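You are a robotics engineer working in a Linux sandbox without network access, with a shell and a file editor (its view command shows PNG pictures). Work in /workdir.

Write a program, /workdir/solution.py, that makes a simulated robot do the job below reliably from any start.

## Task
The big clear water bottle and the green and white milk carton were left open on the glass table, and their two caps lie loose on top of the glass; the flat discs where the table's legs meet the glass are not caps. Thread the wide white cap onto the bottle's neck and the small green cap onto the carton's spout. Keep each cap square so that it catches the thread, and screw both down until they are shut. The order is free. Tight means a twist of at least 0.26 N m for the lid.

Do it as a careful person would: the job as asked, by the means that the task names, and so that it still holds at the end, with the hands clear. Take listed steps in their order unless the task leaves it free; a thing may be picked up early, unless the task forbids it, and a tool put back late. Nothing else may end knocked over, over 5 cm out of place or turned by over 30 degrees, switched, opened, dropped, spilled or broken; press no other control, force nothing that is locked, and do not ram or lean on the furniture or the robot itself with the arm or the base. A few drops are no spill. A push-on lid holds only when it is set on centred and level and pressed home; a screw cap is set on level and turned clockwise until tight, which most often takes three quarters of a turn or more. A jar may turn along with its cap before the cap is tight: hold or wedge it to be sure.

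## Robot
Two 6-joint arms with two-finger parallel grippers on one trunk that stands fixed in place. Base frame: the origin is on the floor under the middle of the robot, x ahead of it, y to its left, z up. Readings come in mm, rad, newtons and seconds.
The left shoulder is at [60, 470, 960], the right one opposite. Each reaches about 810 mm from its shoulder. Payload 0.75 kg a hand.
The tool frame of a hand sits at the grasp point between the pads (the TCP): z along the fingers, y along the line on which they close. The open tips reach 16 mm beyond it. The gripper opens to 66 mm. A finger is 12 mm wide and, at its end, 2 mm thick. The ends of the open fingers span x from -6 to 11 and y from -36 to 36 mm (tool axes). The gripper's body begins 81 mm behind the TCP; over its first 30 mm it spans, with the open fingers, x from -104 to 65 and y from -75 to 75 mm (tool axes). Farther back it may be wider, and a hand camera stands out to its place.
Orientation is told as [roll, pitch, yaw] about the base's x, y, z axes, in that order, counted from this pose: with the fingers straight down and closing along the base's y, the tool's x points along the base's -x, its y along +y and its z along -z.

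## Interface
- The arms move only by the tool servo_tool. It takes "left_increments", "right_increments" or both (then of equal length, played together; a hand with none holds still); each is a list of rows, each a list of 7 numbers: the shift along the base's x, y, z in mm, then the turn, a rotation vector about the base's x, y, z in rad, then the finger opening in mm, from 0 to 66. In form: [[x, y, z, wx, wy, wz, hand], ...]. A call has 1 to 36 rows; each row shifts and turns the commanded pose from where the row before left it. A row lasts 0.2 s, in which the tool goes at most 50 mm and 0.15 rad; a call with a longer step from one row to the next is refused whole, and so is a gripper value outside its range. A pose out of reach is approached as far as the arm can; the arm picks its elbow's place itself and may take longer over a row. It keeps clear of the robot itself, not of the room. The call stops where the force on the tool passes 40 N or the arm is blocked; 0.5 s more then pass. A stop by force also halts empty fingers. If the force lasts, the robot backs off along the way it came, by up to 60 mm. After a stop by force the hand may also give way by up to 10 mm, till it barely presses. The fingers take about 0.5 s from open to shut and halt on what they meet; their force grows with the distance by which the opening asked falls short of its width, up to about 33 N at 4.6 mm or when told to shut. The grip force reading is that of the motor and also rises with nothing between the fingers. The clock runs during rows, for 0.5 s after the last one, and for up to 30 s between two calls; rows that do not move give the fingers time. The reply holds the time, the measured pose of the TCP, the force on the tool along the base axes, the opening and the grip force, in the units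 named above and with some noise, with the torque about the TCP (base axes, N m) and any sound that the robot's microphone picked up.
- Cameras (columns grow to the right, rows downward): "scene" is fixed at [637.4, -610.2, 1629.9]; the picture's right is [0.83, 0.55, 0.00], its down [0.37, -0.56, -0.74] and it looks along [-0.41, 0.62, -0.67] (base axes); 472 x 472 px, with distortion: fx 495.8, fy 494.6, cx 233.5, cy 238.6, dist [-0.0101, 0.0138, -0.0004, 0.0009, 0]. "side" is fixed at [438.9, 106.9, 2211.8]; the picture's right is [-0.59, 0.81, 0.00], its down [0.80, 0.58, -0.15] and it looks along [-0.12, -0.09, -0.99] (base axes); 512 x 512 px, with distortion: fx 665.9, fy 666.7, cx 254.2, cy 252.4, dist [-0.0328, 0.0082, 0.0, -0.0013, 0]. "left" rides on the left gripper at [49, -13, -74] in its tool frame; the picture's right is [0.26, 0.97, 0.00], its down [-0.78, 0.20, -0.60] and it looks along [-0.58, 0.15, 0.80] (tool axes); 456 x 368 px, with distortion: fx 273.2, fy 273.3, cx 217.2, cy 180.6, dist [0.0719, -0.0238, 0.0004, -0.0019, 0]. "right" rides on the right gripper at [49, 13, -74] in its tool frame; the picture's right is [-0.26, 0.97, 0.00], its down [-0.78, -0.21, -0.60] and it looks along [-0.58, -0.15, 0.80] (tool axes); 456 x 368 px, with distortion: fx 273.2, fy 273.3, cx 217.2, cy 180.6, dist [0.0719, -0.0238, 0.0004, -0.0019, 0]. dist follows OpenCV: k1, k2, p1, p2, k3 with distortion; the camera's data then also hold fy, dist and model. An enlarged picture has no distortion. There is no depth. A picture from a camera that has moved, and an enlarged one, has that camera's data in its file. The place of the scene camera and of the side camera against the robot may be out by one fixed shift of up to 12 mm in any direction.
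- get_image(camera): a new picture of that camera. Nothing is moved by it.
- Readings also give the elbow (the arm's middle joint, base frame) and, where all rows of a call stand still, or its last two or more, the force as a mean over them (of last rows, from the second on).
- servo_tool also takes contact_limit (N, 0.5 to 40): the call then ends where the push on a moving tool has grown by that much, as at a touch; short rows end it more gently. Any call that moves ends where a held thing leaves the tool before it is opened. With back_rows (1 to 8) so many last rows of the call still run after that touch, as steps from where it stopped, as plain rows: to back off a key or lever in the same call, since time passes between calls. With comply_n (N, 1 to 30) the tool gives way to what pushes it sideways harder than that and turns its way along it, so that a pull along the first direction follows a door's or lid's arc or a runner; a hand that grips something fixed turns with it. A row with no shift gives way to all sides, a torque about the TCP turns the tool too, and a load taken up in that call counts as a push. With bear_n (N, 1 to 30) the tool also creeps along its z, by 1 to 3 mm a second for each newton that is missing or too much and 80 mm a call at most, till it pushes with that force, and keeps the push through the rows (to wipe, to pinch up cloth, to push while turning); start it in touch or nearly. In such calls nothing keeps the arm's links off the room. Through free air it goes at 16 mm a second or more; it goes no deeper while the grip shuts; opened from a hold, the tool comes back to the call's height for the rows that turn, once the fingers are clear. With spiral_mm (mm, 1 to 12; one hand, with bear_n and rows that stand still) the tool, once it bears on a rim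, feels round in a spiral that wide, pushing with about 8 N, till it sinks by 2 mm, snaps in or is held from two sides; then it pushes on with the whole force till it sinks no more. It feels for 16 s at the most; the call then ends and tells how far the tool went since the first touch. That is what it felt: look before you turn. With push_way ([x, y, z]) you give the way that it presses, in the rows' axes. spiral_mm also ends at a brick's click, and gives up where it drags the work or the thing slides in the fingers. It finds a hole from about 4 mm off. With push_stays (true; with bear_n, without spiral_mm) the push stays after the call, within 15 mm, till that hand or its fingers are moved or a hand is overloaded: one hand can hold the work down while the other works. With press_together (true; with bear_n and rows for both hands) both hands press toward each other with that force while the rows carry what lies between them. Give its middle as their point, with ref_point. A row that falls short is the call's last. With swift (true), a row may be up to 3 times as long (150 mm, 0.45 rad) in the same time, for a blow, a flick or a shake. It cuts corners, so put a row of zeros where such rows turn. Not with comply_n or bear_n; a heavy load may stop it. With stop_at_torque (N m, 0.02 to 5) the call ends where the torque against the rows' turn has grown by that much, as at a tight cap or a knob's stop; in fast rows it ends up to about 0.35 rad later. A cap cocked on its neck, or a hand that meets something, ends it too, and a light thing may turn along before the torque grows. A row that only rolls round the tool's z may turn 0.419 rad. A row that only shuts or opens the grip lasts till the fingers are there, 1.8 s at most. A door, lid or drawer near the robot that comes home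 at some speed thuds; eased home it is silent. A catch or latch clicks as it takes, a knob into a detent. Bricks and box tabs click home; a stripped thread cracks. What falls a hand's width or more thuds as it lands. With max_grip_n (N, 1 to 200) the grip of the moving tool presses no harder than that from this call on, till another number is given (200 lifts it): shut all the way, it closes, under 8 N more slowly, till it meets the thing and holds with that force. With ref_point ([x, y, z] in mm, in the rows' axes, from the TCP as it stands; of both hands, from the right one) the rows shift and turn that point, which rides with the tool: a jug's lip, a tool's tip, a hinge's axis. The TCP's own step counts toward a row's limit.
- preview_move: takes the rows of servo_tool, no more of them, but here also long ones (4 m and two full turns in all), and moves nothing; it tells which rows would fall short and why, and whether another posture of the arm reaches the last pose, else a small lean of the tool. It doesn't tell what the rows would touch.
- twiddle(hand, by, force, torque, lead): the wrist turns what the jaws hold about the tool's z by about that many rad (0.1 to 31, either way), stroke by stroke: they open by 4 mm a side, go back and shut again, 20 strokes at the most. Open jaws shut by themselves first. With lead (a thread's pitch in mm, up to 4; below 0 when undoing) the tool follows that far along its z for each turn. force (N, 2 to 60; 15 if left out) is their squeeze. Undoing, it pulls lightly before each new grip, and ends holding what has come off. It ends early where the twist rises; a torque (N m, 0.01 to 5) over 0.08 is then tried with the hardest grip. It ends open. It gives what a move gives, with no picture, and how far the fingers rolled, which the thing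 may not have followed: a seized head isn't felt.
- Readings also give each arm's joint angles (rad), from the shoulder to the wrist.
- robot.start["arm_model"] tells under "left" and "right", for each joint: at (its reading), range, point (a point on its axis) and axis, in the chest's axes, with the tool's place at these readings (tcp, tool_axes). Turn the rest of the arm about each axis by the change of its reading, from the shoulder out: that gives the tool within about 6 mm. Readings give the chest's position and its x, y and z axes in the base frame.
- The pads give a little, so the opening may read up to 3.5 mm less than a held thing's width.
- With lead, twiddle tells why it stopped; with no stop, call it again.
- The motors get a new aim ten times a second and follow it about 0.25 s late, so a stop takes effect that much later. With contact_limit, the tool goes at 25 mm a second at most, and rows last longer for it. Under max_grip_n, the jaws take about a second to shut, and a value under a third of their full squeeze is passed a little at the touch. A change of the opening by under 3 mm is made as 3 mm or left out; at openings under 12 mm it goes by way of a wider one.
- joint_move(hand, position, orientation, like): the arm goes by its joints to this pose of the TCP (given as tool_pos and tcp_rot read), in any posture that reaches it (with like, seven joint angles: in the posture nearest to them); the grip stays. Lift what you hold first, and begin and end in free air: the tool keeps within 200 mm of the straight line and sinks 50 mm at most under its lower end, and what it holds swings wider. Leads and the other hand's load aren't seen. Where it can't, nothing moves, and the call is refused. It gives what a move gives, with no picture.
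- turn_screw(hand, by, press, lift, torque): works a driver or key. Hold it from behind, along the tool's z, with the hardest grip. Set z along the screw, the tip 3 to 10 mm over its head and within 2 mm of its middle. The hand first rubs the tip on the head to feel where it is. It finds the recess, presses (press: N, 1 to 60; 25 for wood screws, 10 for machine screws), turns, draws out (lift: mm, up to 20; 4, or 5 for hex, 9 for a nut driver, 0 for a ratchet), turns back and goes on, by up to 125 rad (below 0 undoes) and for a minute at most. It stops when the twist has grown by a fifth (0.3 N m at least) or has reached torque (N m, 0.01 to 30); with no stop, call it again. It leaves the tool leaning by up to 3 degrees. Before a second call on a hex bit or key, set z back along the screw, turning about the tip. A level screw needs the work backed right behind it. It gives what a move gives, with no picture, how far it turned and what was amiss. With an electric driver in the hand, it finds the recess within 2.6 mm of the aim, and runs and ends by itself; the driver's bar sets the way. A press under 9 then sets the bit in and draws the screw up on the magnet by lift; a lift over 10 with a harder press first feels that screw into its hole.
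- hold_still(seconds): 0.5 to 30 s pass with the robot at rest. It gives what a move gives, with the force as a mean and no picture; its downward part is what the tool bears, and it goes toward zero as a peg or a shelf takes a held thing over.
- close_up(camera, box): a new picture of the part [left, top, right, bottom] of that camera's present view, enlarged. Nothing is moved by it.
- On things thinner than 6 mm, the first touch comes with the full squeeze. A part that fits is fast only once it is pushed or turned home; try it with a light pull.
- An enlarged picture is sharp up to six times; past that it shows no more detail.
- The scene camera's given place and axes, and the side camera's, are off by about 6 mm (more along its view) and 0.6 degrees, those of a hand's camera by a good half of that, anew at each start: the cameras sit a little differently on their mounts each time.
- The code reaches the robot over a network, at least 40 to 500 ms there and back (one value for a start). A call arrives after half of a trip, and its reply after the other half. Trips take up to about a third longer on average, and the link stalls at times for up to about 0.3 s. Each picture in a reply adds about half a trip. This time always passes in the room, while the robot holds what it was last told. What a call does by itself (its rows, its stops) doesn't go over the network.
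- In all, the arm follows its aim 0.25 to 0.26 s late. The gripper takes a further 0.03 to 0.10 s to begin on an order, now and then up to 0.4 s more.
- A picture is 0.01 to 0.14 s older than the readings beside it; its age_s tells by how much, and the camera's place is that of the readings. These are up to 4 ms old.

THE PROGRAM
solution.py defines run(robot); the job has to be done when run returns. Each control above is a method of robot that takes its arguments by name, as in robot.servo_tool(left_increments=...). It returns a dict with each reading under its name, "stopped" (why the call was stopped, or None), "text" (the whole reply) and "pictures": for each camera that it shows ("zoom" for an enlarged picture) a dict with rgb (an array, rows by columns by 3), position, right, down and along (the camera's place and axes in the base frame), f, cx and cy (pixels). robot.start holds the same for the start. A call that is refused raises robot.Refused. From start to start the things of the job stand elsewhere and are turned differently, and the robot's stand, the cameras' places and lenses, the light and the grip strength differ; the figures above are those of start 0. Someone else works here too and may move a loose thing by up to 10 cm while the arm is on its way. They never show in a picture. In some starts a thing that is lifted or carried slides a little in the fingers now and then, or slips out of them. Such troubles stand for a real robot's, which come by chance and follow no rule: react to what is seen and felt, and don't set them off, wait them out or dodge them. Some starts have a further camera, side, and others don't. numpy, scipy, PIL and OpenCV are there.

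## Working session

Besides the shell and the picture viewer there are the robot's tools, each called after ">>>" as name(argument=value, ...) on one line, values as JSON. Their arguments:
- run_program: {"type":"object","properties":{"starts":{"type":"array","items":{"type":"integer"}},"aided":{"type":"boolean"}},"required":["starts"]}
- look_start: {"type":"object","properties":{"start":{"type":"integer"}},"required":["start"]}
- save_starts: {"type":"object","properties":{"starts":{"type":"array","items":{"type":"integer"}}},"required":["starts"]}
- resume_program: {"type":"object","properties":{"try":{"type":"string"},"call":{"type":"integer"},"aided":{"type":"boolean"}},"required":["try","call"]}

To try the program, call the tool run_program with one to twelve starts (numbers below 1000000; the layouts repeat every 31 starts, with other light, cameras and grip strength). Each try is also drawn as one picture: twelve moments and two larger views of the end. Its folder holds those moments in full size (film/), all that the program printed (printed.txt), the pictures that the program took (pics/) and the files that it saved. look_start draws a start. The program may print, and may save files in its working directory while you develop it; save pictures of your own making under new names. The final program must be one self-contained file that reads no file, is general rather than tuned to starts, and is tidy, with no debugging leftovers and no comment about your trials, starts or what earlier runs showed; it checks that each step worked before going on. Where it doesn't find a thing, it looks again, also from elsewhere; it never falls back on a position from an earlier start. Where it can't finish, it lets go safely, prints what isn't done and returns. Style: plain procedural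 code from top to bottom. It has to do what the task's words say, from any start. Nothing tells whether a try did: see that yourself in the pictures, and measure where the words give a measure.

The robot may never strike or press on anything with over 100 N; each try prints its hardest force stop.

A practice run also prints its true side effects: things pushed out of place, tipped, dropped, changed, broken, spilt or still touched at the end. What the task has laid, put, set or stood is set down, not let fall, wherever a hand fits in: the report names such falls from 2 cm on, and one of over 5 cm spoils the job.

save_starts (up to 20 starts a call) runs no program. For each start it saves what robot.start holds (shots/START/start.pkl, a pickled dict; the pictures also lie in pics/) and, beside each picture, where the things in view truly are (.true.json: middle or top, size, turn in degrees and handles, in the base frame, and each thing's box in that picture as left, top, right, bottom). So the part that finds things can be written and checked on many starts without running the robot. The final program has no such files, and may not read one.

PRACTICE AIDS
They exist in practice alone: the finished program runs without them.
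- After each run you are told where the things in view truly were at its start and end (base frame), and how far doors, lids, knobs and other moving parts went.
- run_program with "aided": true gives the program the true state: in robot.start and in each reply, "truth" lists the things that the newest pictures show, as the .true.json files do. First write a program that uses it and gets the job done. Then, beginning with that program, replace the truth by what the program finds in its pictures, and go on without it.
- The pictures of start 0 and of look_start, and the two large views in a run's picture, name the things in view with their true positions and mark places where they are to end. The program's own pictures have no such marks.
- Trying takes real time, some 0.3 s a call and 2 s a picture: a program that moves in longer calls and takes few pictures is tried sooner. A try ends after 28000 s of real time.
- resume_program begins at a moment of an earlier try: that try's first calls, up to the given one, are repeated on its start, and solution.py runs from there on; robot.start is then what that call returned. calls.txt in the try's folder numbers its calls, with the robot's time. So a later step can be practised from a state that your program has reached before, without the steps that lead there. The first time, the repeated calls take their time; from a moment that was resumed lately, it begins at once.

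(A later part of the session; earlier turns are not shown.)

```bash
cd /workdir && sed -n 1,520p core.py
```

```text
"""Screw the green cap onto the milk carton and the white cap onto the water bottle.

Lengths are in mm and angles in rad, in the base frame. A round thing's place is the middle of its top.
The hand cameras find the things, and also show how the arms truly lie against their readings.
"""
from contextlib import suppress

import cv2
import numpy as np
from scipy.spatial.transform import Rotation

DEG = np.pi / 180
UP = np.array([0.0, 0.0, 1.0])
FINGERS_DOWN = np.diag([-1.0, 1.0, -1.0])
TABLE = 750.0
TABLE_CORNER, CELL, CELLS = np.array([180.0, -400.0]), 2.0, (252, 420)

# The arm: waist, shoulder, elbow, forearm, wrist and roll; at zero it points straight up.
JOINT_AXES = np.eye(3)[[2, 1, 1, 2, 1, 2]]
LOWEST = np.array([-2.0, -1.2, 0.55, -2.9, 0.35, -2.9])
HIGHEST = np.array([2.0, 1.35, 2.6, 2.9, 2.12, 2.9])
PLAY = np.array([2.8, 23.0, 7.0, 2.0, 2.0, 4.0]) / 1000
SAG = np.array([0.0, 24.0, 7.0, 0.0, 0.0, 0.0]) / 1000
FRICTION = np.array([0.7, 3.45, 2.2, 0.13, 0.42, 0.08])
REST_TORQUE = np.array([0.0, 0.8, 0.2, 0.0, 0.0, 0.0])
FINEST = np.array([0.3, 0.6, 0.6, 1.0, 1.0, 2.0]) / 1000
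FINEST_PRESSING = np.array([0.3, 6.0, 3.0, 1.0, 1.0, 2.0]) / 1000
PRESSING_WAY = np.array([0.0, 0.9, 0.0, 0.0, 0.0, 0.0])
ERROR_SPREAD = np.r_[np.array([1.2, 0.4, 0.4, 2.5, 2.0, 2.5]) * DEG, [0.3 * DEG] * 3, [3.5] * 3]
WIDE_OPEN = 66.0
FINGERTIPS = 16.0

# Balls (x, y, z, radius in the tool frame) that cover the gripper's body and one shut finger.
HAND_BALLS = np.array([(0, y, -103, 26) for y in (-52, -18, 18, 52)] + [(48, y, -88, 24) for y in (-16, 16)]
                      + [(-88, 0, -115, 30), (-50, 0, -115, 28), (0, 0, -135, 42), (0, 0, -170, 38), (0, 0, -200, 38)])
FINGER_BALLS = np.array([(0, 1, 10, 6), (2, 6, -12, 11), (3, 12, -35, 17), (3, 16, -60, 22)])
FINGER_CORNERS = np.array([(x, y, 17) for x in (-7, 7) for y in (0, 3)] + [(x, y, -52) for x in (-18, 25) for y in (0, 35)])
DECK_FRONT, DECK_TOP = 205.0, 833.0
ABOVE_CAPS = 1010.0
PARKED = np.array([240.0, 0.0, 200.0])

# Poses of the left hand (x, y, z, lean and roll in degrees) that overlook the table; the right one mirrors them.
LOOKOUTS = [(260, 90, 1300, 40, -140), (290, 150, 1340, 50, -150), (410, 330, 1310, 55, 150), (400, 100, 1230, 35, 140)]

# Views of a neck, in degrees: the hand's least lean, its azimuth from the arm's, and its roll.
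STUDIES = [(0, 0, 130), (35, 25, 60), (0, 0, -130), (35, -25, -30), (0, 0, 0)]

# An outline is that of a stack of circles (radius, height), across which a colour measure falls (1) or rises (-1).
WHITE_CAP = {"outlines": [([(22.7, -28.1), (22.7, -1.1), (21.4, 0.0)], "white", 1)], "height": TABLE + 28.2, "bright": True}
GREEN_CAP = {"outlines": [([(13.55, -11.8), (12.85, -1.7), (11.7, 0.0)], "green", 1)], "height": TABLE + 11.3}
COLLAR = {"outlines": [([(22.75, -2.0), (22.75, -0.4)], "white", 1), ([(19.8, 0.0)], "white", -1)], "height": TABLE + 260.6}
SPOUT = {"outlines": [([(16.15, -10.1)], "white", 1), ([(16.15, -10.1)], "green", -1), ([(9.4, 0.0)], "white", -1)],
         "height": TABLE + 232.7}
CAPPED_SPOUT = {"outlines": GREEN_CAP["outlines"] + [([(16.15, -14.6)], "white", 1)], "height": TABLE + 237.0, "visible": 0.7}
CAPPED_BOTTLE = {"outlines": WHITE_CAP["outlines"] + [([(22.75, -34.0), (22.7, -1.1), (21.4, 0.0)], "white", 1)],
                 "height": TABLE + 292.5, "reversed": 0.6}

# body: upright prisms (half side of a square, rounding, top) that cover the vessel.
# rim: the mouth's height over the neck's mark.
# sink: how far the cap drops over the mouth before it is turned. pinch: where along the tool's z the cap is held.
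# tip_gap: how far the fingertips stay above the cap's foot; rise: how much higher they take it on the neck.
# shut_twist: the twist (N m) at the end of the thread. boxy: the top is square. light: one hand may lift the vessel.
CARTON = {"name": "the green cap on the carton", "cap": GREEN_CAP, "neck": SPOUT, "capped": CAPPED_SPOUT,
          "cap_height": 11.8, "cap_width": 26.0, "body": [(30, 6, 978), (0, 16, 992)], "rim": 0.0, "sink": 5.5, "tip": 20 * DEG,
          "opening": 45.0, "pinch": 11.0, "tip_gap": 1.5, "rise": 2.5, "shut_twist": 0.29, "boxy": True, "light": True}
BOTTLE = {"name": "the white cap on the bottle", "cap": WHITE_CAP, "neck": COLLAR, "capped": CAPPED_BOTTLE,
          "cap_height": 28.5, "cap_width": 45.0, "body": [(0, 75, 955), (0, 58, 975), (0, 42, 995), (0, 24, 1046)],
          "rim": 28.0, "sink": 23.0, "tip": 15 * DEG, "opening": WIDE_OPEN, "pinch": 3.0, "tip_gap": 4.0, "rise": 0.0,
          "shut_twist": 0.52, "boxy": False, "light": False}
BOX_TOP = TABLE + 221.0
MAP_STEPS = np.arange(-55, 55.1, 0.5)

# The way of a cap's foot onto the mouth: how far toward its low side, how high over the mouth, and which share of its tip.
HOOK = [(4.0, 10.0, 1.0), (4.0, 0.5, 1.0), (-3.5, -1.5, 1.0), (-3.5, -4.5, 1.0), (-3.0, -6.0, 0.5), (-2.0, -7.5, 0.0)]

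# Tries at setting a cap on: the offset from the measured mouth, and how far short of its full depth it may stay.
SEATINGS = [((0, 0, 0), 2.5), ((0, 0, -2), 3.0), ((0, 3, 0), 3.5), ((0, -3, 0), 3.5), ((0, 0, 2), 5.0)]
THREAD, FREE_RUN, CAUGHT = 270 * DEG, 240 * DEG, 70 * DEG
THREAD_DEPTH = 3.0
EASED, LIGHT_PRESS, HARD_PRESS, HARDEST_PRESS = 2.0, 6.0, 22.0, 27.0
TIGHT = 0.26
EASY_ELBOW = 1.0
TEST_LIFT = 18.0
ATTEMPTS = 4
IN_SIGHT = np.array([8.0, 0.0, 95.0])
BACK_OFF = 45.0
HEIGHT_SPREAD = 2.0
FAR_EDGE, NEAR_EDGE = 0.06, 0.2


class Trouble(Exception):
    """A step did not work; the text tells which."""


# ---------------------------------------------------------------- geometry and kinematics

def rotation(vector):
    return cv2.Rodrigues(np.asarray(vector, float))[0]


def turn_between(start, end):
    """The rotation vector that turns one pose into the other."""
    return Rotation.from_matrix(end[:3, :3] @ start[:3, :3].T).as_rotvec()


def wrapped(angle, period=2 * np.pi):
    return (angle + period / 2) % period - period / 2


def pose(position, matrix):
    result = np.eye(4)
    result[:3, :3], result[:3, 3] = matrix, position
    return result


def carried(frame, points):
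    """Points given in a frame, in the axes that the frame itself is given in."""
    return np.asarray(points, float) @ frame[:3, :3].T + frame[:3, 3]


def shifted(frame, shift):
    return pose(frame[:3, 3] + shift, frame[:3, :3])


def tool_pose(position, azimuth, lean, roll=0.0):
    """The tool with its fingers leaning from straight down toward the azimuth."""
    return pose(position, rotation(UP * azimuth) @ rotation([0, -lean, 0]) @ FINGERS_DOWN @ rotation(UP * roll))


def bearing(arm, place):
    """The azimuth from the arm's shoulder to a place."""
    return np.arctan2(place[1] - arm["shoulder"][1], place[0] - arm["shoulder"][0])


def forward(arm, angles):
    """The tool's pose and the axes and places of the joints at these joint angles."""
    place, turn, axes, places = arm["shoulder"], np.eye(3), [], []
    for axis, angle, length in zip(JOINT_AXES, angles, arm["links"]):
        axes.append(turn @ axis)
        places.append(place)
        turn = turn @ rotation(axis * angle)
        place = place + length * turn[:, 2]
    return pose(place, turn), np.array(axes), np.array(places)


def inverse(arm, tool):
    """The joint angles that give this pose; out of reach, the elbow comes out straight."""
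    _, upper, fore, _, hand, _ = arm["links"]
    wrist = tool[:3, 3] - hand * tool[:3, 2] - arm["shoulder"]
    elbow = np.arccos(np.clip((wrist @ wrist - upper ** 2 - fore ** 2) / (2 * upper * fore), -1, 1))
    waist = np.arctan2(wrist[1], wrist[0])
    shoulder = np.arctan2(np.hypot(*wrist[:2]), wrist[2]) - np.arctan2(fore * np.sin(elbow), upper + fore * np.cos(elbow))
    rest = (rotation(UP * waist) @ rotation([0, shoulder + elbow, 0])).T @ tool[:3, :3]
    return np.array([waist, shoulder, elbow, np.arctan2(rest[1, 2], rest[0, 2]),
                     np.arccos(np.clip(rest[2, 2], -1, 1)), np.arctan2(rest[2, 1], -rest[2, 0])])


def make_arm(start, name):
    model = start["arm_model"][name]
    points = np.array([model["point"][1], model["point"][3], model["point"][5], model["tcp"]])
    upper, fore, hand = np.linalg.norm(np.diff(points, axis=0), axis=1)
    arm = {
        "name": name,
        "side": 1 if name == "left" else -1,
        "shoulder": points[0] + start["chest position"],
        "links": [0, upper, fore, 0, hand, 0],
        "error": np.zeros(len(ERROR_SPREAD)),
        "opening": WIDE_OPEN,
        "press": 0.0,
        "held": None,
        "views": [],
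        "marks": [],
    }
    take_readings(arm, start)
    arm["mount"] = np.linalg.inv(forward(arm, arm["angles"])[0]) @ camera_pose(start["pictures"][name])
    arm["lens"] = make_view(start["pictures"][name], arm)
    return arm


def take_readings(arm, reply):
    """Note the joint angles, the grip, and from the motors' torques how far each joint trails its command."""
    name = arm["name"]
    turn = Rotation.from_euler("xyz", reply[name + "_tcp_rot"]).as_matrix()
    arm["angles"] = inverse(arm, pose(reply[name + "_tool_pos"], turn @ FINGERS_DOWN))
    for key in ("width", "grasp_force", "force", "moment"):
        arm[key] = np.array(reply[f"{name}_{key}"])
    _, axes, places = forward(arm, arm["angles"])
    friction = arm["force"] - UP * arm["press"]
    torques = np.r_[np.cross(axes[:3], places[4] - places[:3]) @ friction / 1000, axes[3:] @ arm["moment"]]
    arm["lag"] = PLAY * (REST_TORQUE - torques) / FRICTION + pressing_lag(arm, arm["angles"], arm["press"])


def pressing_lag(arm, angles, press):
    """How far the joints' commands must lead for the tool to press straight down with this force."""
    tool, axes, places = forward(arm, angles)
    return PLAY / FRICTION * -np.cross(axes, tool[:3, 3] - places)[:, 2] * press / 1000


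def camera_pose(picture):
    axes = np.array([picture["right"], picture["down"], picture["along"]]).T
    return pose(picture["position"], Rotation.from_matrix(axes).as_matrix())


def true_tool(arm, angles=None):
    """Where the tool truly is at these joint readings, or at the present ones."""
    return forward(arm, (arm["angles"] if angles is None else angles) + arm["error"][:6])[0]


def true_camera(arm, angles):
    return true_tool(arm, angles) @ pose(arm["error"][9:], rotation(arm["error"][6:9])) @ arm["mount"]


def readings_at(arm, tool):
    """What the joints read when the tool truly has this pose."""
    return inverse(arm, tool) - arm["error"][:6]
# ---------------------------------------------------------------- pictures

def project(view, points):
    """Pixels of points in the base frame; points behind the camera go far outside the picture."""
    local = (np.asarray(points, float) - view["pose"][:3, 3]) @ view["pose"][:3, :3]
    depth = np.maximum(local[..., 2], 1e-3)
    x, y = local[..., 0] / depth, local[..., 1] / depth
    k1, k2, p1, p2, _ = view["dist"]
    square = np.minimum(x * x + y * y, 1.5)
    radial = 1 + k1 * square + k2 * square ** 2
    x, y = x * (radial + 2 * p1 * y + 2 * p2 * x) + p2 * square, y * (radial + 2 * p2 * x + 2 * p1 * y) + p1 * square
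    return np.clip(np.stack([view["cx"] + view["f"] * x, view["cy"] + view["fy"] * y], -1), -1e4, 1e4)


def rays(view, pixels):
    """Unit rays through pixels, in the camera's axes."""
    lens = np.array([[view["f"], 0, view["cx"]], [0, view["fy"], view["cy"]], [0, 0, 1]])
    flat = cv2.undistortPoints(np.asarray(pixels, float).reshape(-1, 1, 2), lens, view["dist"]).reshape(-1, 2)
    result = np.c_[flat, np.ones(len(flat))]
    return result / np.linalg.norm(result, axis=1)[:, None]


def along_ray(view, point, height):
    """Where the ray from the camera through a point meets this height."""
    camera = view["pose"][:3, 3]
    return camera + (point - camera) * (height - camera[2]) / (point[2] - camera[2])


def sample(image, pixels, outside=np.nan):
    pixels = np.asarray(pixels, np.float32)
    return cv2.remap(image, pixels[..., 0], pixels[..., 1], cv2.INTER_LINEAR,
                     borderMode=cv2.BORDER_CONSTANT, borderValue=outside)


def make_view(picture, arm):
    """A hand camera's picture with its best known pose, its colour measures and the part that fingers and cap leave free."""
    view = {key: picture[key] for key in ("rgb", "f", "cx", "cy")}
    view["fy"] = picture.get("fy", picture["f"])
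    view["dist"] = np.array(picture.get("dist", np.zeros(5)), float)
    view["angles"], view["pose"] = arm["angles"], true_camera(arm, arm["angles"])
    rgb = cv2.GaussianBlur(picture["rgb"].astype(np.float32), (0, 0), 0.7)
    view["white"] = np.log(rgb.min(2) + 12)
    view["green"] = np.log(rgb[..., 1] + 12) - np.log((rgb[..., 0] + rgb[..., 2]) / 2 + 12)
    view["free"] = np.ones(rgb.shape[:2], np.float32)
    tool, held = true_tool(arm), arm["held"]
    in_the_way = [carried(tool, (FINGER_CORNERS + [0, arm["width"] / 2, 0]) * [1, side, 1]) for side in (1, -1)]
    if held:
        circles = [(radius + 2, height) for radius, height in held["shape"]["outlines"][0][0]]
        in_the_way.append(outline(view, carried(tool, held["centre"]), tool[:3, :3] @ held["axis"], circles)[0])
    for corners in in_the_way:
        cv2.fillConvexPoly(view["free"], cv2.convexHull(project(view, corners).astype(np.int32)), 0.0)
    return view


def straight_edges(view):
    """For each straight edge, the normal of the plane through it and the camera, and its length in pixels."""
    grey = np.log(view["rgb"].astype(np.float32).mean(2) + 8)
    grey = np.clip(128 + 250 * (grey - cv2.GaussianBlur(grey, (0, 0), 12)), 0, 255).astype(np.uint8)
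    found = cv2.createLineSegmentDetector(cv2.LSD_REFINE_STD, 0.8, 0.6, 1.5).detect(grey)[0]
    if found is None:
        return np.zeros((0, 3)), np.zeros(0)
    ends = found.reshape(-1, 2, 2)
    length = np.linalg.norm(ends[:, 0] - ends[:, 1], axis=1)
    free = cv2.erode(view["free"], np.ones((25, 25)))
    normals = np.cross(rays(view, ends[:, 0]), rays(view, ends[:, 1]))
    keep = (length > 16) & (sample(free, ends.mean(1)[None], 0.0)[0] > 0.5)
    return normals[keep] / np.linalg.norm(normals[keep], axis=1)[:, None], length[keep]


def outline(view, centre, axis, circles, count=90):
    """Points along the outline of a stack of circles, and the outward directions there in the picture."""
    across = np.cross(axis, [0.0, 1.0, 0.0])
    across /= np.linalg.norm(across)
    turn = np.linspace(0, 2 * np.pi, 120, endpoint=False)[:, None]
    ring = np.cos(turn) * across + np.sin(turn) * np.cross(axis, across)
    points = np.vstack([centre + radius * ring + height * axis for radius, height in circles])
    pixels = project(view, points)
    order = cv2.convexHull(pixels.astype(np.float32), returnPoints=False).ravel()
    order = np.r_[order, order[0]]
    steps = np.diff(pixels[order], axis=0)
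    along = np.r_[0, np.cumsum(np.linalg.norm(steps, axis=1))]
    places = (np.arange(count) + 0.5) / count * along[-1]
    spots = np.stack([np.interp(places, along, points[order, k]) for k in range(3)], 1)
    tangent = steps[np.clip(np.searchsorted(along, places) - 1, 0, len(steps) - 1)]
    return spots, tangent[:, ::-1] * [1, -1] / (np.linalg.norm(tangent, axis=1)[:, None] + 1e-9)


def radius_of(shape):
    return max(radius for circles, _, _ in shape["outlines"] for radius, _ in circles)


def pixel_scale(view, point):
    """Pixels for each mm at this point."""
    return view["f"] / max((point - view["pose"][:3, 3]) @ view["pose"][:3, 2], 20.0)


def edge_directions(view, measure, blur, clear_step):
    """The picture of the ways in which a colour measure falls off, of length near one where it does so by a clear step."""
    image = cv2.GaussianBlur(view[measure], (0, 0), blur)
    fall = -np.dstack([cv2.Sobel(image, cv2.CV_32F, *way) for way in ((1, 0), (0, 1))]) * np.float32(blur / 3)
    return fall / np.sqrt((fall ** 2).sum(2) + clear_step ** 2)[..., None] * view["free"][..., None]


def outline_scores(view, shape, middle, offsets, axis, directions):
    """How well the picture's edges follow the shape's outlines at each of these small offsets from the middle."""
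    shifts = project(view, middle + offsets) - project(view, middle)
    total = 0.0
    for circles, measure, sign in shape["outlines"]:
        points, normals = outline(view, middle, axis, circles, 36)
        fall = sample(directions[measure], project(view, points) + shifts[:, None], 0.0)
        agreement = sign * (fall[..., 0] * normals[:, 0] + fall[..., 1] * normals[:, 1])
        total = total + (agreement ** 2 * np.maximum(agreement, -shape.get("reversed", -0.3) * agreement)).mean(1)
    return total / len(shape["outlines"])


def square_grid(steps, first, second):
    return (steps[:, None, None] * first + steps[None, :, None] * second).reshape(-1, 3)


def search_near(view, shape, guess, span, rise, axis=UP, normal=UP):
    """Where the shape best matches the picture, within `span` mm of the guess and `rise` mm of it along the normal."""
    blur = max(0.6 * pixel_scale(view, guess), 0.8)
    directions = {measure: edge_directions(view, measure, blur, NEAR_EDGE) for _, measure, _ in shape["outlines"]}
    ray = (guess - view["pose"][:3, 3]) / np.linalg.norm(guess - view["pose"][:3, 3])
    offsets = square_grid(np.arange(-span, span + 0.1, 0.7), *view["pose"][:3, :2].T)
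    middles = guess + np.linspace(-span, span, 11)[:, None] * ray
    scores = np.array([outline_scores(view, shape, middle, offsets, axis, directions) for middle in middles])
    shifts = middles[:, None] + offsets - guess
    scores *= 1 - 0.06 * (shifts ** 2).sum(2) / span ** 2
    scores[np.abs(shifts @ normal) > rise] = -np.inf
    return guess + shifts[np.unravel_index(scores.argmax(), scores.shape)]


def table_scores(view, shape, height):
    """How well the shape matches the picture at this height over each cell of the table."""
    directions = {measure: edge_directions(view, measure, 0.8, FAR_EDGE) for _, measure, _ in shape["outlines"]}
    brightness = np.clip(cv2.GaussianBlur(view["white"], (0, 0), 2) - np.median(view["white"]), 0, 1.2)
    offsets, centre = square_grid(CELL * np.arange(-10, 11), *np.eye(3)[:2]), np.array([view["cx"], view["cy"]])
    scores = np.zeros(CELLS, np.float32)
    for row in range(10, CELLS[0], 21):
        for column in range(10, CELLS[1], 21):
            middle = np.r_[TABLE_CORNER + CELL * np.array([row, column]), height]
            if np.all(np.abs(project(view, middle) - centre) < 1.15 * centre):
                block = outline_scores(view, shape, middle, offsets, UP, directions)
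                if shape.get("bright"):
                    block = block * sample(brightness, project(view, middle + offsets)[None], 0.0)
                scores[row - 10:row + 11, column - 10:column + 11] = block.reshape(21, 21)
    return scores


def search_table(views, shape, height):
    """The likely places of the shape at this height, the best first."""
    near = cv2.getStructuringElement(cv2.MORPH_ELLIPSE, (9, 9))
    maps = [cv2.dilate(np.maximum(table_scores(view, shape, height), 0) ** 2, near) for view in views]
    total, found = cv2.GaussianBlur(sum(maps), (0, 0), 1.5), []
    least = 0.6 * total.max()
    while len(found) < 3 and total.max() >= least:
        cell = np.unravel_index(total.argmax(), total.shape)
        found.append(np.r_[TABLE_CORNER + CELL * np.array(cell), height])
        cv2.circle(total, (int(cell[1]), int(cell[0])), 15, 0.0, -1)
    return found


def green_from_above(view, place):
    """The picture's green measure as a map of the carton's top about this place; it is blank where the view is not free."""
    grid = np.r_[place[:2], BOX_TOP] + square_grid(MAP_STEPS, *np.eye(3)[:2])
    pixels = project(view, grid).reshape(len(MAP_STEPS), -1, 2)
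    return cv2.GaussianBlur(sample(np.where(view["free"] > 0.5, view["green"], np.nan), pixels), (0, 0), 1.5)


def map_difference(first, second):
    """How much two green maps differ, at the best of their small shifts against each other."""
    first, second, shifts = np.clip(first, 0, 0.4), np.clip(second, 0, 0.4), range(-10, 11, 2)
    return min(np.nanmean(np.abs(first - np.roll(second, (down, right), (0, 1)))) for down in shifts for right in shifts)


def square_facing(view, place):
    """Which way the sides of the carton's top face, up to quarter turns; None where they are not seen."""
    slope_x, slope_y = np.nan_to_num(np.gradient(green_from_above(view, place)))
    steep = (np.hypot(slope_x, slope_y) / 0.03) ** 4
    weight = steep / (steep + 1) * (np.abs(np.hypot(*np.meshgrid(MAP_STEPS, MAP_STEPS)) - 40) < 14)
    votes = np.histogram(np.arctan2(slope_y, slope_x) % (90 * DEG), 90, (0, 90 * DEG), weights=weight)[0]
    ways = (np.arange(90) + 0.5) * DEG
    votes = np.exp(20 * (np.cos(4 * (ways[:, None] - ways)) - 1)) @ votes
    return ways[votes.argmax()] if votes.max() > 450 else None


def edge_profiles(view, shape, centre, axis, steps, blur):
    """The shape's outline points, and how steeply its colour measure falls off at steps (mm) across each."""
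    scale = pixel_scale(view, centre)
    gap = max(blur * scale, 0.7)
    all_points, all_normals, falls = [], [], []
    for circles, measure, sign in shape["outlines"]:
        points, normals = outline(view, centre, axis, circles)
        image = cv2.GaussianBlur(view[measure], (0, 0), 0.6 * gap)
        image[view["free"] < 0.5] = np.nan
        pixels = project(view, points)[:, None] + (steps * scale)[None, :, None] * normals[:, None]
        fall = sign * (sample(image, pixels - gap * normals[:, None]) - sample(image, pixels + gap * normals[:, None]))
        falls.append(np.maximum(fall, -shape.get("reversed", 0.0) * fall))
        all_points.append(points)
        all_normals.append(normals)
    return np.vstack(all_points), np.vstack(all_normals), np.vstack(falls), scale


def fit_shape(view, shape, centre, spread, axis=UP, normal=UP, tip_spread=1e-5):
    """Fit a round thing's outlines to the picture's edges, from a guess that is good to a few mm.

    Along the normal the guess is good to `spread`, and about the normal the axis is good to `tip_spread`.
    Gives the centre, its covariance, the axis, and which share of the outline matched.
    """
    guess, state, first_axis = np.array(centre, float), np.zeros(4), axis
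    prior = np.diag(np.array([10.0, 10.0, 10.0, tip_spread]) ** -2)
    prior[:3, :3] += np.outer(normal, normal) * (spread ** -2 - prior[0, 0])
    for width in (2.0, 1.4, 1.0, 0.7, 0.7):
        steps = np.linspace(-1.5 * width, 1.5 * width, 61)
        points, normals, falls, scale = edge_profiles(view, shape, centre, axis, steps, max(0.12 * width, 0.2))
        seen = ~np.isnan(falls[:, 30])
        falls = np.nan_to_num(falls)
        peaks = np.zeros_like(falls)
        peaks[:, 1:-1] = (falls[:, 1:-1] > falls[:, :-2]) & (falls[:, 1:-1] >= falls[:, 2:])
        peaks *= np.tanh(np.maximum(falls - 0.02, 0) / 0.15) * falls / (falls.max(1, keepdims=True) + 1e-6)
        moves = [*np.eye(3), np.cross(normal, points - centre)]
        slope = np.stack([((project(view, points + 0.01 * move) - project(view, points)) * normals).sum(1) for move in moves], 1)
        slope /= 0.01 * scale
        change, noise = np.zeros(4), max(0.25 * width, 0.7 / scale)
        for tolerance in noise * np.array([3, 2, 1.5, 1, 1, 1]):
            weight = peaks * np.exp(-0.5 * ((steps - (slope @ change)[:, None]) / tolerance) ** 2)
            best, weight = weight.argmax(1), weight.max(1)
            information = slope.T @ (slope * weight[:, None]) / (3 * noise) ** 2 + prior
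            change = np.linalg.solve(information, slope.T @ (weight * steps[best]) / (3 * noise) ** 2 - prior @ state)
        state += change
        centre, axis = guess + state[:3], rotation(state[3] * normal) @ first_axis
    return {"centre": centre, "axis": axis, "spread": np.linalg.inv(information)[:3, :3],
            "match": (weight > 0.2).sum() / max(seen.sum(), 1) / shape.get("visible", 1.0), "seen": seen.mean()}


# ---------------------------------------------------------------- calibration of arm and hand camera

def error_effects(arm, angles):
    """For each of the arm's errors, the turn that it gives the camera and the shift that it gives at the base's origin."""
    tool, axes, places = forward(arm, angles + arm["error"][:6])
    turns = np.vstack([axes, tool[:3, :3].T, np.zeros((3, 3))])
    shifts = np.vstack([np.cross(places, axes), np.cross(tool[:3, 3], tool[:3, :3].T), tool[:3, :3].T])
    return turns, shifts


def edge_terms(arm, view, tolerance):
    """For each edge and each axis of the room that it may run along: its miss, the miss's slope by turns, its weight."""
    normals, lengths = view["edges"]
    normals = normals @ true_camera(arm, view["angles"])[:3, :3].T
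    edge, way = np.nonzero(np.abs(normals) < tolerance)
    return normals[edge, way], np.cross(normals[edge], np.eye(3)[way]), lengths[edge] / 100


def level_arm(arm):
    """Find the joints' offsets roughly, from the room's straight edges being level or plumb."""
    arm["error"][:] = 0
    terms = [edge_terms(arm, view, 10 * DEG) for view in arm["views"]]
    miss, length = (np.concatenate([term[k] for term in terms]) for k in (0, 2))
    slope = np.vstack([term[1] @ forward(arm, view["angles"])[1].T for term, view in zip(terms, arm["views"])])
    squares = (slope[:, :, None] * slope[:, None, :]).reshape(-1, 36)
    spread = ERROR_SPREAD[:6]
    offsets = np.random.default_rng(0).normal(size=(300, 6)) * spread
    for noise in np.repeat([1.5, 1.0, 0.7, 0.5, 0.35], 5) * DEG:
        weight = length * np.exp(-0.5 * ((miss + offsets @ slope.T) / noise) ** 2)
        information = (weight @ squares).reshape(-1, 6, 6) + np.diag((noise / spread) ** 2)
        offsets = np.linalg.solve(information, -((weight * miss) @ slope)[..., None])[..., 0]
    arm["error"][:6] = offsets[np.argmax(weight.sum(1) - 0.1 * ((offsets / spread) ** 2).sum(1))]


def calibrate(arm):
    """Fit the joints' offsets, the camera's seat and the places of the marks to all that this hand's camera has seen."""
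    count, marks = len(ERROR_SPREAD), arm["marks"]
    for noise in np.array([0.6, 0.45, 0.35, 0.3, 0.3, 0.3]) * DEG:
        information = np.zeros((count + 3 * len(marks),) * 2)
        pull = np.zeros(len(information))
        information[:count, :count] = np.diag(ERROR_SPREAD ** -2)
        pull[:count] = -arm["error"] / ERROR_SPREAD ** 2
        for view in arm["views"]:
            miss, slope, length = edge_terms(arm, view, 4 * noise)
            weighted = slope.T * length * np.exp(-0.5 * (miss / noise) ** 2) / (0.3 * DEG) ** 2
            turns = error_effects(arm, view["angles"])[0]
            share = turns @ np.linalg.inv(np.eye(3) + weighted @ slope * (0.2 * DEG) ** 2)
            information[:count, :count] += share @ weighted @ slope @ turns.T
            pull[:count] -= share @ weighted @ miss
        for number, mark in enumerate(marks):
            first = count + 3 * number
            information[first:first + 3, first:first + 3] += np.diag([1e-6, 1e-6, 1 / HEIGHT_SPREAD ** 2])
            pull[first + 2] += (mark["shape"]["height"] - mark["place"][2]) / HEIGHT_SPREAD ** 2
            for angles, local, spread in mark["sightings"]:
                camera = true_camera(arm, angles)
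                seen = carried(camera, local)
                turns, shifts = error_effects(arm, angles)
                slope = np.zeros((3, len(pull)))
                slope[:, :count], slope[:, first:first + 3] = (np.cross(turns, seen) + shifts).T, -np.eye(3)
                wobble = 0.3 ** 2 + (0.003 * np.linalg.norm(local)) ** 2
                weight = np.linalg.inv(camera[:3, :3] @ spread @ camera[:3, :3].T + wobble * np.eye(3))
                miss = seen - mark["place"]
                weight = weight / (1 + miss @ weight @ miss / 8)
                information += slope.T @ weight @ slope
                pull -= slope.T @ weight @ miss
        step = np.linalg.solve(information, pull)
        arm["error"] += step[:count]
        for mark, shift in zip(marks, step[count:].reshape(-1, 3)):
            mark["place"] = mark["place"] + shift
```

```bash
cd /workdir && sed -n 520,900p core.py
```

```text
            mark["place"] = mark["place"] + shift


def add_sighting(mark, view, fit):
    turn = view["pose"][:3, :3]
    mark["sightings"].append((view["angles"], (fit["centre"] - view["pose"][:3, 3]) @ turn, turn.T @ fit["spread"] @ turn))


# ---------------------------------------------------------------- motion

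def clearance(arm, angles, obstacles, opening):
    """The least gap between the arm and the table, the robot's deck and upright prisms."""
    tool, _, places = forward(arm, angles + arm["error"][:6])
    fingers = [(FINGER_BALLS + [0, opening / 2, 0, 0]) * [1, side, 1, 1] for side in (1, -1)]
    balls = np.vstack(fingers + [HAND_BALLS])
    points = np.vstack([carried(tool, balls[:, :3]), np.linspace(places[4], places[2], 8)])
    radii = np.r_[balls[:, 3], [34] * 8]
    gaps = [np.hypot(np.maximum(points[:, 0] - DECK_FRONT, 0), np.maximum(points[:, 2] - DECK_TOP, 0)) - radii,
            (points[:, 2] - TABLE - radii)[2 * len(FINGER_BALLS):]]
    for place, turn, half, rounding, top in obstacles:
        aside = np.linalg.norm(np.maximum(np.abs((points - place) @ turn[:, :2]) - half, 0), axis=1) - rounding
        gaps.append(np.hypot(np.maximum(aside, 0), np.maximum(points[:, 2] - top, 0)) - radii)
    return np.concatenate(gaps).min()


def room_at(arm, tool, obstacles, opening=WIDE_OPEN):
    """The arm's clearance with the tool at this pose, or minus infinity where it does not reach it."""
    angles = readings_at(arm, tool)
    if np.any(angles < LOWEST) or np.any(angles > HIGHEST):
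        return -np.inf
    return clearance(arm, angles, obstacles, opening)


def send(robot, arm, rows, press=0.0, **options):
    """Play rows of six steps with the arm's present opening, in as many calls as they take; tell why they stopped."""
    rows = [[*map(float, row), float(arm["opening"])] for row in rows]
    for first in range(0, len(rows), 36):
        reply = robot.servo_tool(**{arm["name"] + "_increments": rows[first:first + 36]}, **options)
        arm["press"] = 0.0 if reply["stopped"] else press
        take_readings(arm, reply)
        if reply["stopped"]:
            return reply["stopped"]
    return None


def rows_through(arm, path, press=0.0, rest=2):
    """Rows that take the joints through these readings, with the play taken up wherever a joint turns back."""
    aim, command, rows = arm["angles"], arm["angles"] + arm["lag"] - SAG, []
    way = PRESSING_WAY if press else np.clip(arm["lag"] / PLAY, -1, 1)
    for angles in path:
        moves = np.abs(angles - aim) > (FINEST_PRESSING if press else FINEST)
        way, aim = np.where(moves, 0.9 * np.sign(angles - aim), way), np.where(moves, angles, aim)
        before, command = forward(arm, command)[0], aim + PLAY * way + pressing_lag(arm, aim, press) - SAG
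        after = forward(arm, command)[0]
        shift, turn = after[:3, 3] - before[:3, 3], turn_between(before, after)
        parts = int(max(np.linalg.norm(shift) / (15 if press else 49), np.linalg.norm(turn) / 0.147)) + 1
        rows += [np.r_[shift, turn] / parts] * parts
    return rows + [np.zeros(6)] * rest


def follow(robot, arm, path, press=0.0, rest=2):
    """Take the joints through these readings. Their friction alone can trip the force stop, so it may do so twice."""
    for _ in range(3):
        stopped = send(robot, arm, rows_through(arm, path, press, rest), press)
        if not stopped:
            return
        if arm["held"] and arm["width"] < arm["held"]["width"] - 5:
            raise Trouble("the cap slipped out of the fingers")
        path = path[np.argmin(np.linalg.norm(np.array(path) - arm["angles"], axis=1)):]
    raise Trouble(f"the {arm['name']} arm was stopped: {stopped}")


def joint_line(arm, start, end):
    """Readings from the start to the end in even steps that fit in a row."""
    tools = [forward(arm, angles)[0] for angles in np.linspace(start, end, 7)]
    rows = max(max(np.linalg.norm(b[:3, 3] - a[:3, 3]) / 40, np.linalg.norm(turn_between(a, b)) / 0.135) for a, b in zip(tools, tools[1:]))
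    return list(np.linspace(start, end, int(6 * rows) + 2)[1:])


def straight_line(arm, start, end, step):
    """Readings that take the tool straight from one true pose to another."""
    shift, turn = end[:3, 3] - start[:3, 3], turn_between(start, end)
    count = int(max(np.linalg.norm(shift) / step, np.linalg.norm(turn) / 0.1)) + 1
    return [readings_at(arm, pose(start[:3, 3] + part * shift, rotation(part * turn) @ start[:3, :3]))
            for part in np.linspace(0, 1, count + 1)[1:]]


def move(robot, arm, goal, step=25):
    follow(robot, arm, straight_line(arm, true_tool(arm), goal, step))


def at_height(tool, height):
    """The pose raised to this height, if it is lower."""
    return shifted(tool, UP * max(height - tool[2, 3], 0))


def travel(robot, arm, goal, obstacles):
    """Go up from the table, over the things with the shoulder lifted as far as they ask, and down to the goal."""
    here = true_tool(arm)
    way_out = straight_line(arm, here, at_height(here, ABOVE_CAPS), 25) if here[2, 3] < ABOVE_CAPS else [arm["angles"]]
    entry = at_height(goal, ABOVE_CAPS)
    start, end = way_out[-1], readings_at(arm, entry)
    margin = min(35, clearance(arm, start, obstacles, arm["opening"]), clearance(arm, end, obstacles, arm["opening"])) - 3
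    for lift in np.arange(0, 0.7, 0.1):
        raised = np.array([0, -lift, 0, 0, 0, 0])
        across = joint_line(arm, start + raised, end + raised)
        if min(clearance(arm, angles, obstacles, arm["opening"]) for angles in across) > margin:
            break
    path = way_out + joint_line(arm, start, start + raised) + across + joint_line(arm, end + raised, end)
    follow(robot, arm, path)
    if goal[2, 3] < ABOVE_CAPS:
        settle(robot, arm, entry, 2.0, 15.0)
        move(robot, arm, goal)


def settle(robot, arm, goal, aside, upright):
    """Nudge the tool till it is within these distances of the goal, by the joints with the least play that can do it."""
    tolerance = np.array([aside, aside, upright, DEG, DEG, 2 * DEG])
    for _ in range(8):
        tool, axes, places = forward(arm, arm["angles"] + arm["error"][:6])
        miss = np.r_[goal[:3, 3] - tool[:3, 3], turn_between(tool, goal)] / tolerance
        if max(np.hypot(*miss[:2]), abs(miss[2]), np.hypot(*miss[3:5]), abs(miss[5])) < 1:
            return True
        effects = np.c_[np.cross(axes, tool[:3, 3] - places), axes].T / tolerance[:, None]
        for joints in ([0, 3, 4, 5], [0, 2, 3, 4, 5], [0, 1, 2, 3, 4, 5]):
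            step = np.zeros(6)
            step[joints] = np.linalg.lstsq(effects[:, joints], miss, rcond=None)[0]
            if np.abs(effects @ step - miss).max() < 0.7:
                break
        follow(robot, arm, [arm["angles"] + 0.85 * step], rest=1)
    return False


def set_opening(robot, arm, opening):
    arm["opening"] = opening
    send(robot, arm, [np.zeros(6)] * 3)


# ---------------------------------------------------------------- looking

def look(robot, arm):
    """A new picture of the hand's camera, whose straight edges are kept for the calibration."""
    view = make_view(robot.get_image(camera=arm["name"])["pictures"][arm["name"]], arm)
    arm["views"].append({"angles": view["angles"], "edges": straight_edges(view)})
    return view


def look_closely(robot, arm, place, radius):
    """An enlarged picture of what lies within the radius of a place, or None where that is out of view."""
    whole = dict(arm["lens"], pose=true_camera(arm, arm["angles"]))
    size = np.array(whole["rgb"].shape[1::-1], float)
    middle = project(whole, place)
    if np.any(middle < 0) or np.any(middle > size):
        return None
    half = size / 2 * np.clip(radius * pixel_scale(whole, place) / (size[1] / 2), 1 / 6, 0.95)
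    middle = np.clip(middle, half, size - half)
    reply = robot.close_up(camera=arm["name"], box=[int(edge) for edge in np.r_[middle - half, middle + half]])
    return make_view(reply["pictures"]["zoom"], arm)


def lookout(arm, number):
    x, y, z, lean, roll = LOOKOUTS[number]
    place = (x, y * arm["side"], z)
    return tool_pose(place, bearing(arm, place), lean * DEG, roll * DEG * arm["side"])


def park(robot, arm, obstacles):
    goal = tool_pose(arm["shoulder"] + PARKED, 0, 0)
    if np.linalg.norm(goal[:3, 3] - true_tool(arm)[:3, 3]) > 40:
        travel(robot, arm, goal, obstacles)


def survey(robot, arm, obstacles, count):
    """Pictures of the table from above, with the arm levelled by them."""
    views = []
    for number in range(count):
        travel(robot, arm, lookout(arm, number), obstacles)
        views.append(look(robot, arm))
    if not arm["marks"]:
        level_arm(arm)
    calibrate(arm)
    for view in views:
        view["pose"] = true_camera(arm, view["angles"])
    return views


def measure(robot, arm, shape, guess, span, known_height=False):
    """Fit the shape in an enlarged picture, within `span` mm of the guess; None where it is not there."""
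    view = look_closely(robot, arm, guess - 5 * UP, 1.25 * radius_of(shape) + span + 5)
    if view is None:
        return None
    rise = 3.0 if known_height else span / 2 + 2
    fit = fit_shape(view, shape, search_near(view, shape, guess, span, rise), 1.5 if known_height else 10.0)
    fit["view"] = view
    return fit if fit["match"] > 0.4 and fit["seen"] > 0.3 and abs(fit["centre"][2] - guess[2]) < rise + 2 else None


def sight(robot, arm, mark, span):
    """Measure a mark once more and improve the calibration by it; gives the fit, or None where it is not there."""
    fit = measure(robot, arm, mark["shape"], mark["place"], span)
    if fit is None:
        return None
    add_sighting(mark, fit["view"], fit)
    if not any(mark is known for known in arm["marks"]):
        arm["marks"].append(mark)
    calibrate(arm)
    fit["centre"] = carried(true_camera(arm, fit["view"]["angles"]), mark["sightings"][-1][1])
    fit["view"]["pose"] = true_camera(arm, fit["view"]["angles"])
    return fit


def new_mark(shape, place):
    return {"shape": shape, "place": np.array(place, float), "sightings": []}


def sighting_pose(place, azimuth, lean, roll=0.0):
    """The tool's pose that has this place well in the camera's view, clear of the fingers and of a held cap."""
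    tool = tool_pose(place, azimuth, lean, roll)
    return shifted(tool, -tool[:3, :3] @ IN_SIGHT)


def study_neck(robot, arm, shape, guess, obstacles):
    """Look at a neck from several sides, which also shows how the camera sits on the hand."""
    mark = new_mark(shape, guess)
    for least_lean, swing, roll in STUDIES:
        azimuth = bearing(arm, mark["place"]) + swing * DEG
        poses = [sighting_pose(mark["place"], azimuth, lean * DEG, roll * DEG * arm["side"]) for lean in range(least_lean, 70, 5)]
        poses = [tool for tool in poses if room_at(arm, tool, obstacles) > 25]
        if poses:
            travel(robot, arm, poses[0], obstacles)
            look(robot, arm)
            sight(robot, arm, mark, 25 if not mark["sightings"] else 12)
    if len(mark["sightings"]) < 3:
        raise Trouble("the neck was not seen well enough")
    return mark


# ---------------------------------------------------------------- planning

def bodies(*jobs):
    """Upright prisms (place, axes, half side, rounding, top) that cover the vessels; round ones where it is not known how they face."""
    return [(job["place"], np.eye(3), 0, rounding + half * 2 ** 0.5, top) if job["facing"] is None
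            else (job["place"], rotation(UP * job["facing"]), half, rounding, top) for job in jobs for half, rounding, top in job["body"]]


def seated_top(job, neck):
    """Where the cap's top is when the cap has dropped over this neck."""
    return neck + UP * (job["rim"] - job["sink"] + job["cap_height"])


def grip_pose(job, top, azimuth, lean):
    """The tool's pose that pinches a level cap with its top here, as low as the fingertips may go."""
    hang = (FINGERTIPS - job["pinch"]) * np.cos(lean) + 6 * abs(np.sin(lean))
    tool = tool_pose(top - UP * (job["cap_height"] - job["tip_gap"] - hang), azimuth, lean)
    return shifted(tool, -job["pinch"] * tool[:3, 2])


def backed_off(tool, distance=BACK_OFF):
    return shifted(tool, -distance * tool[:3, 2])


def pick_room(arm, job, top, azimuth, lean, obstacles):
    """The least clearance on the way down to a cap on the table."""
    grip = grip_pose(job, top, azimuth, lean)
    hover = backed_off(grip)
    way = [grip] + [at_height(hover, height) for height in np.linspace(hover[2, 3], ABOVE_CAPS, 6)]
    return min(room_at(arm, tool, obstacles, job["opening"]) for tool in way)


def stroke_range(arm, job, tops, lean, obstacles):
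    """The first and last azimuth of the longest clockwise stroke with a cap at these places, and the elbow's best bend in it.

    The stroke begins where the elbow is well bent, since the arm makes no fine moves when it is stretched.
    """
    azimuths = bearing(arm, tops[0]) + np.arange(180, -181, -5) * DEG
    free = [all(room_at(arm, grip_pose(job, top, azimuth, lean), obstacles, job["opening"]) > 8 for top in tops) for azimuth in azimuths]
    changes = np.flatnonzero(np.diff(np.r_[0, free, 0])).reshape(-1, 2)
    if not len(changes):
        return 0.0, 0.0, 0.0
    azimuths = azimuths[slice(*changes[np.argmax(changes[:, 1] - changes[:, 0])])]
    elbows = np.array([readings_at(arm, grip_pose(job, tops[0], azimuth, lean))[2] for azimuth in azimuths])
    return azimuths[np.argmax(elbows >= min(EASY_ELBOW, elbows.max() - 0.05))], azimuths[-1], elbows.max()


def seating_range(arm, job, lean, obstacles):
    """The stroke range for a cap that comes from above the mouth down onto the neck."""
    top = seated_top(job, job["place"])
    return stroke_range(arm, job, [top, top + UP * (job["sink"] + 12)], lean, obstacles)


def plan_pick(arm, job, top, other):
    """The best way to take the cap so that it can be set on the neck: its merit, azimuth and lean."""
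    best = (-np.inf, 0.0, 0.0)
    for lean in np.array([0, -10, 15, -20, 20, 25, 30, 35, 40, 45, 50]) * DEG:
        first, last, elbow = seating_range(arm, job, lean, bodies(other))
        if first - last < (CAUGHT if job["light"] else 30 * DEG):
            continue
        azimuths = np.arange(0, 360, 10) * DEG
        rooms = np.array([pick_room(arm, job, top, azimuth, lean, bodies(job, other)) for azimuth in azimuths])
        rooms = np.where(np.isfinite(np.roll(rooms, 1) + np.roll(rooms, -1)), rooms, rooms - 10)
        merit = min(rooms.max(), 18) - abs(lean) / DEG / 5 - 5 * (lean != 0) - 60 * max(EASY_ELBOW + 0.05 - elbow, 0)
        best = max(best, (merit, azimuths[rooms.argmax()], lean))
    return best


def plan_strokes(arm, job, other):
    """The first and last azimuth and the lean of the strokes that turn the seated cap, as upright as the elbow allows."""
    choices = []
    for lean in np.array([0, 15, 20, 25, 30, 35, 40, 45, 50, 55]) * DEG:
        first, last, elbow = stroke_range(arm, job, [job["place"] + job["rise"] * UP], lean, bodies(other))
        merit = min(elbow, 1.15) + min(first - last, 85 * DEG) / 2 + 0.25 * (lean == 0) - lean / 5
        if first - last >= 30 * DEG:
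            choices.append((merit, first, last, lean))
    if not choices:
        raise Trouble("the cap on the neck is out of reach")
    return max(choices)[1:]


# ---------------------------------------------------------------- taking a cap and setting it on

def held_top(arm):
    return carried(true_tool(arm), arm["held"]["centre"])


def cap_pose(arm, top, azimuth):
    """The tool's pose that holds the cap level with its top here."""
    turn = tool_pose(top, azimuth, arm["held"]["lean"])[:3, :3]
    turn = rotation(np.cross(turn @ arm["held"]["axis"], UP)) @ turn
    return pose(top - turn @ arm["held"]["centre"], turn)


def see_held(robot, arm):
    """Check the held cap in a picture, and note where it lies in the fingers; it can slide and tip only along the pads.

    The first picture is taken while the cap still stands at its known height, which gives the scale for the later ones.
    """
    held, first = arm["held"], "scale" not in arm["held"]
    view = look_closely(robot, arm, held_top(arm) - 5 * UP, 1.25 * radius_of(held["shape"]) + 12)
    tool, camera = true_tool(arm), view["pose"][:3, 3]
    axis, closing = tool[:3, :3] @ held["axis"], tool[:3, 1]
    expected = camera + (held_top(arm) - camera) / held.get("scale", 1.0)
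    view["free"][:] = 1
    found = search_near(view, dict(held["shape"], reversed=0.6), expected, 7, 2 if first else 0.4, axis, closing)
    if not first:
        found -= closing * (closing @ (found - expected))
    fit = fit_shape(view, held["shape"], found, 2.0 if first else 0.05, axis, closing, 0.04)
    if fit["match"] < 0.3 or abs(arm["width"] - held["width"]) > 4:
        raise Trouble("the cap is not in the fingers")
    ray = fit["centre"] - camera
    if first:
        held["scale"] = 1 + np.clip((expected[2] - fit["centre"][2]) * ray[2] / (ray[2] ** 2 + 70 ** 2), -0.02, 0.02)
    tipped = not first and np.linalg.norm(np.cross(fit["axis"], axis)) > 3 * DEG
    if first or tipped or np.linalg.norm(np.cross(expected - camera, ray)) > 0.6 * np.linalg.norm(ray):
        held["centre"] = carried(np.linalg.inv(tool), camera + held["scale"] * ray)
    if tipped:
        held["axis"] = fit["axis"] @ tool[:3, :3]


def close_in(robot, arm, job, top, grip, lean):
    """Come down the last stretch to the grip's pose, and shut the fingers on the level cap whose top is here.

    Where the fingertips touch down before they are in place, the grip is taken a little higher.
    """
    move(robot, arm, backed_off(grip, 14), 8)
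    settle(robot, arm, backed_off(grip, 10), 1.5, 3.0)
    for rise in (0.0, 2.0, 4.0):
        move(robot, arm, shifted(grip, (rise + 2) * UP), 4)
        if settle(robot, arm, shifted(grip, rise * UP), 0.7, 0.9):
            break
        miss = true_tool(arm)[:3, 3] - grip[:3, 3]
        if np.linalg.norm(miss[:2]) < 1.3 and abs(miss[2]) < rise + 2.5:
            break
    set_opening(robot, arm, 0.0)
    if abs(arm["width"] - job["cap_width"]) > 4:
        raise Trouble("the fingers did not shut on the cap")
    tool = np.linalg.inv(true_tool(arm))
    arm["held"] = {"shape": job["cap"], "width": job["cap_width"], "lean": lean,
                   "centre": carried(tool, top) * [1, 0, 1], "axis": tool[:3, :3] @ UP}


def let_go(robot, arm, job):
```

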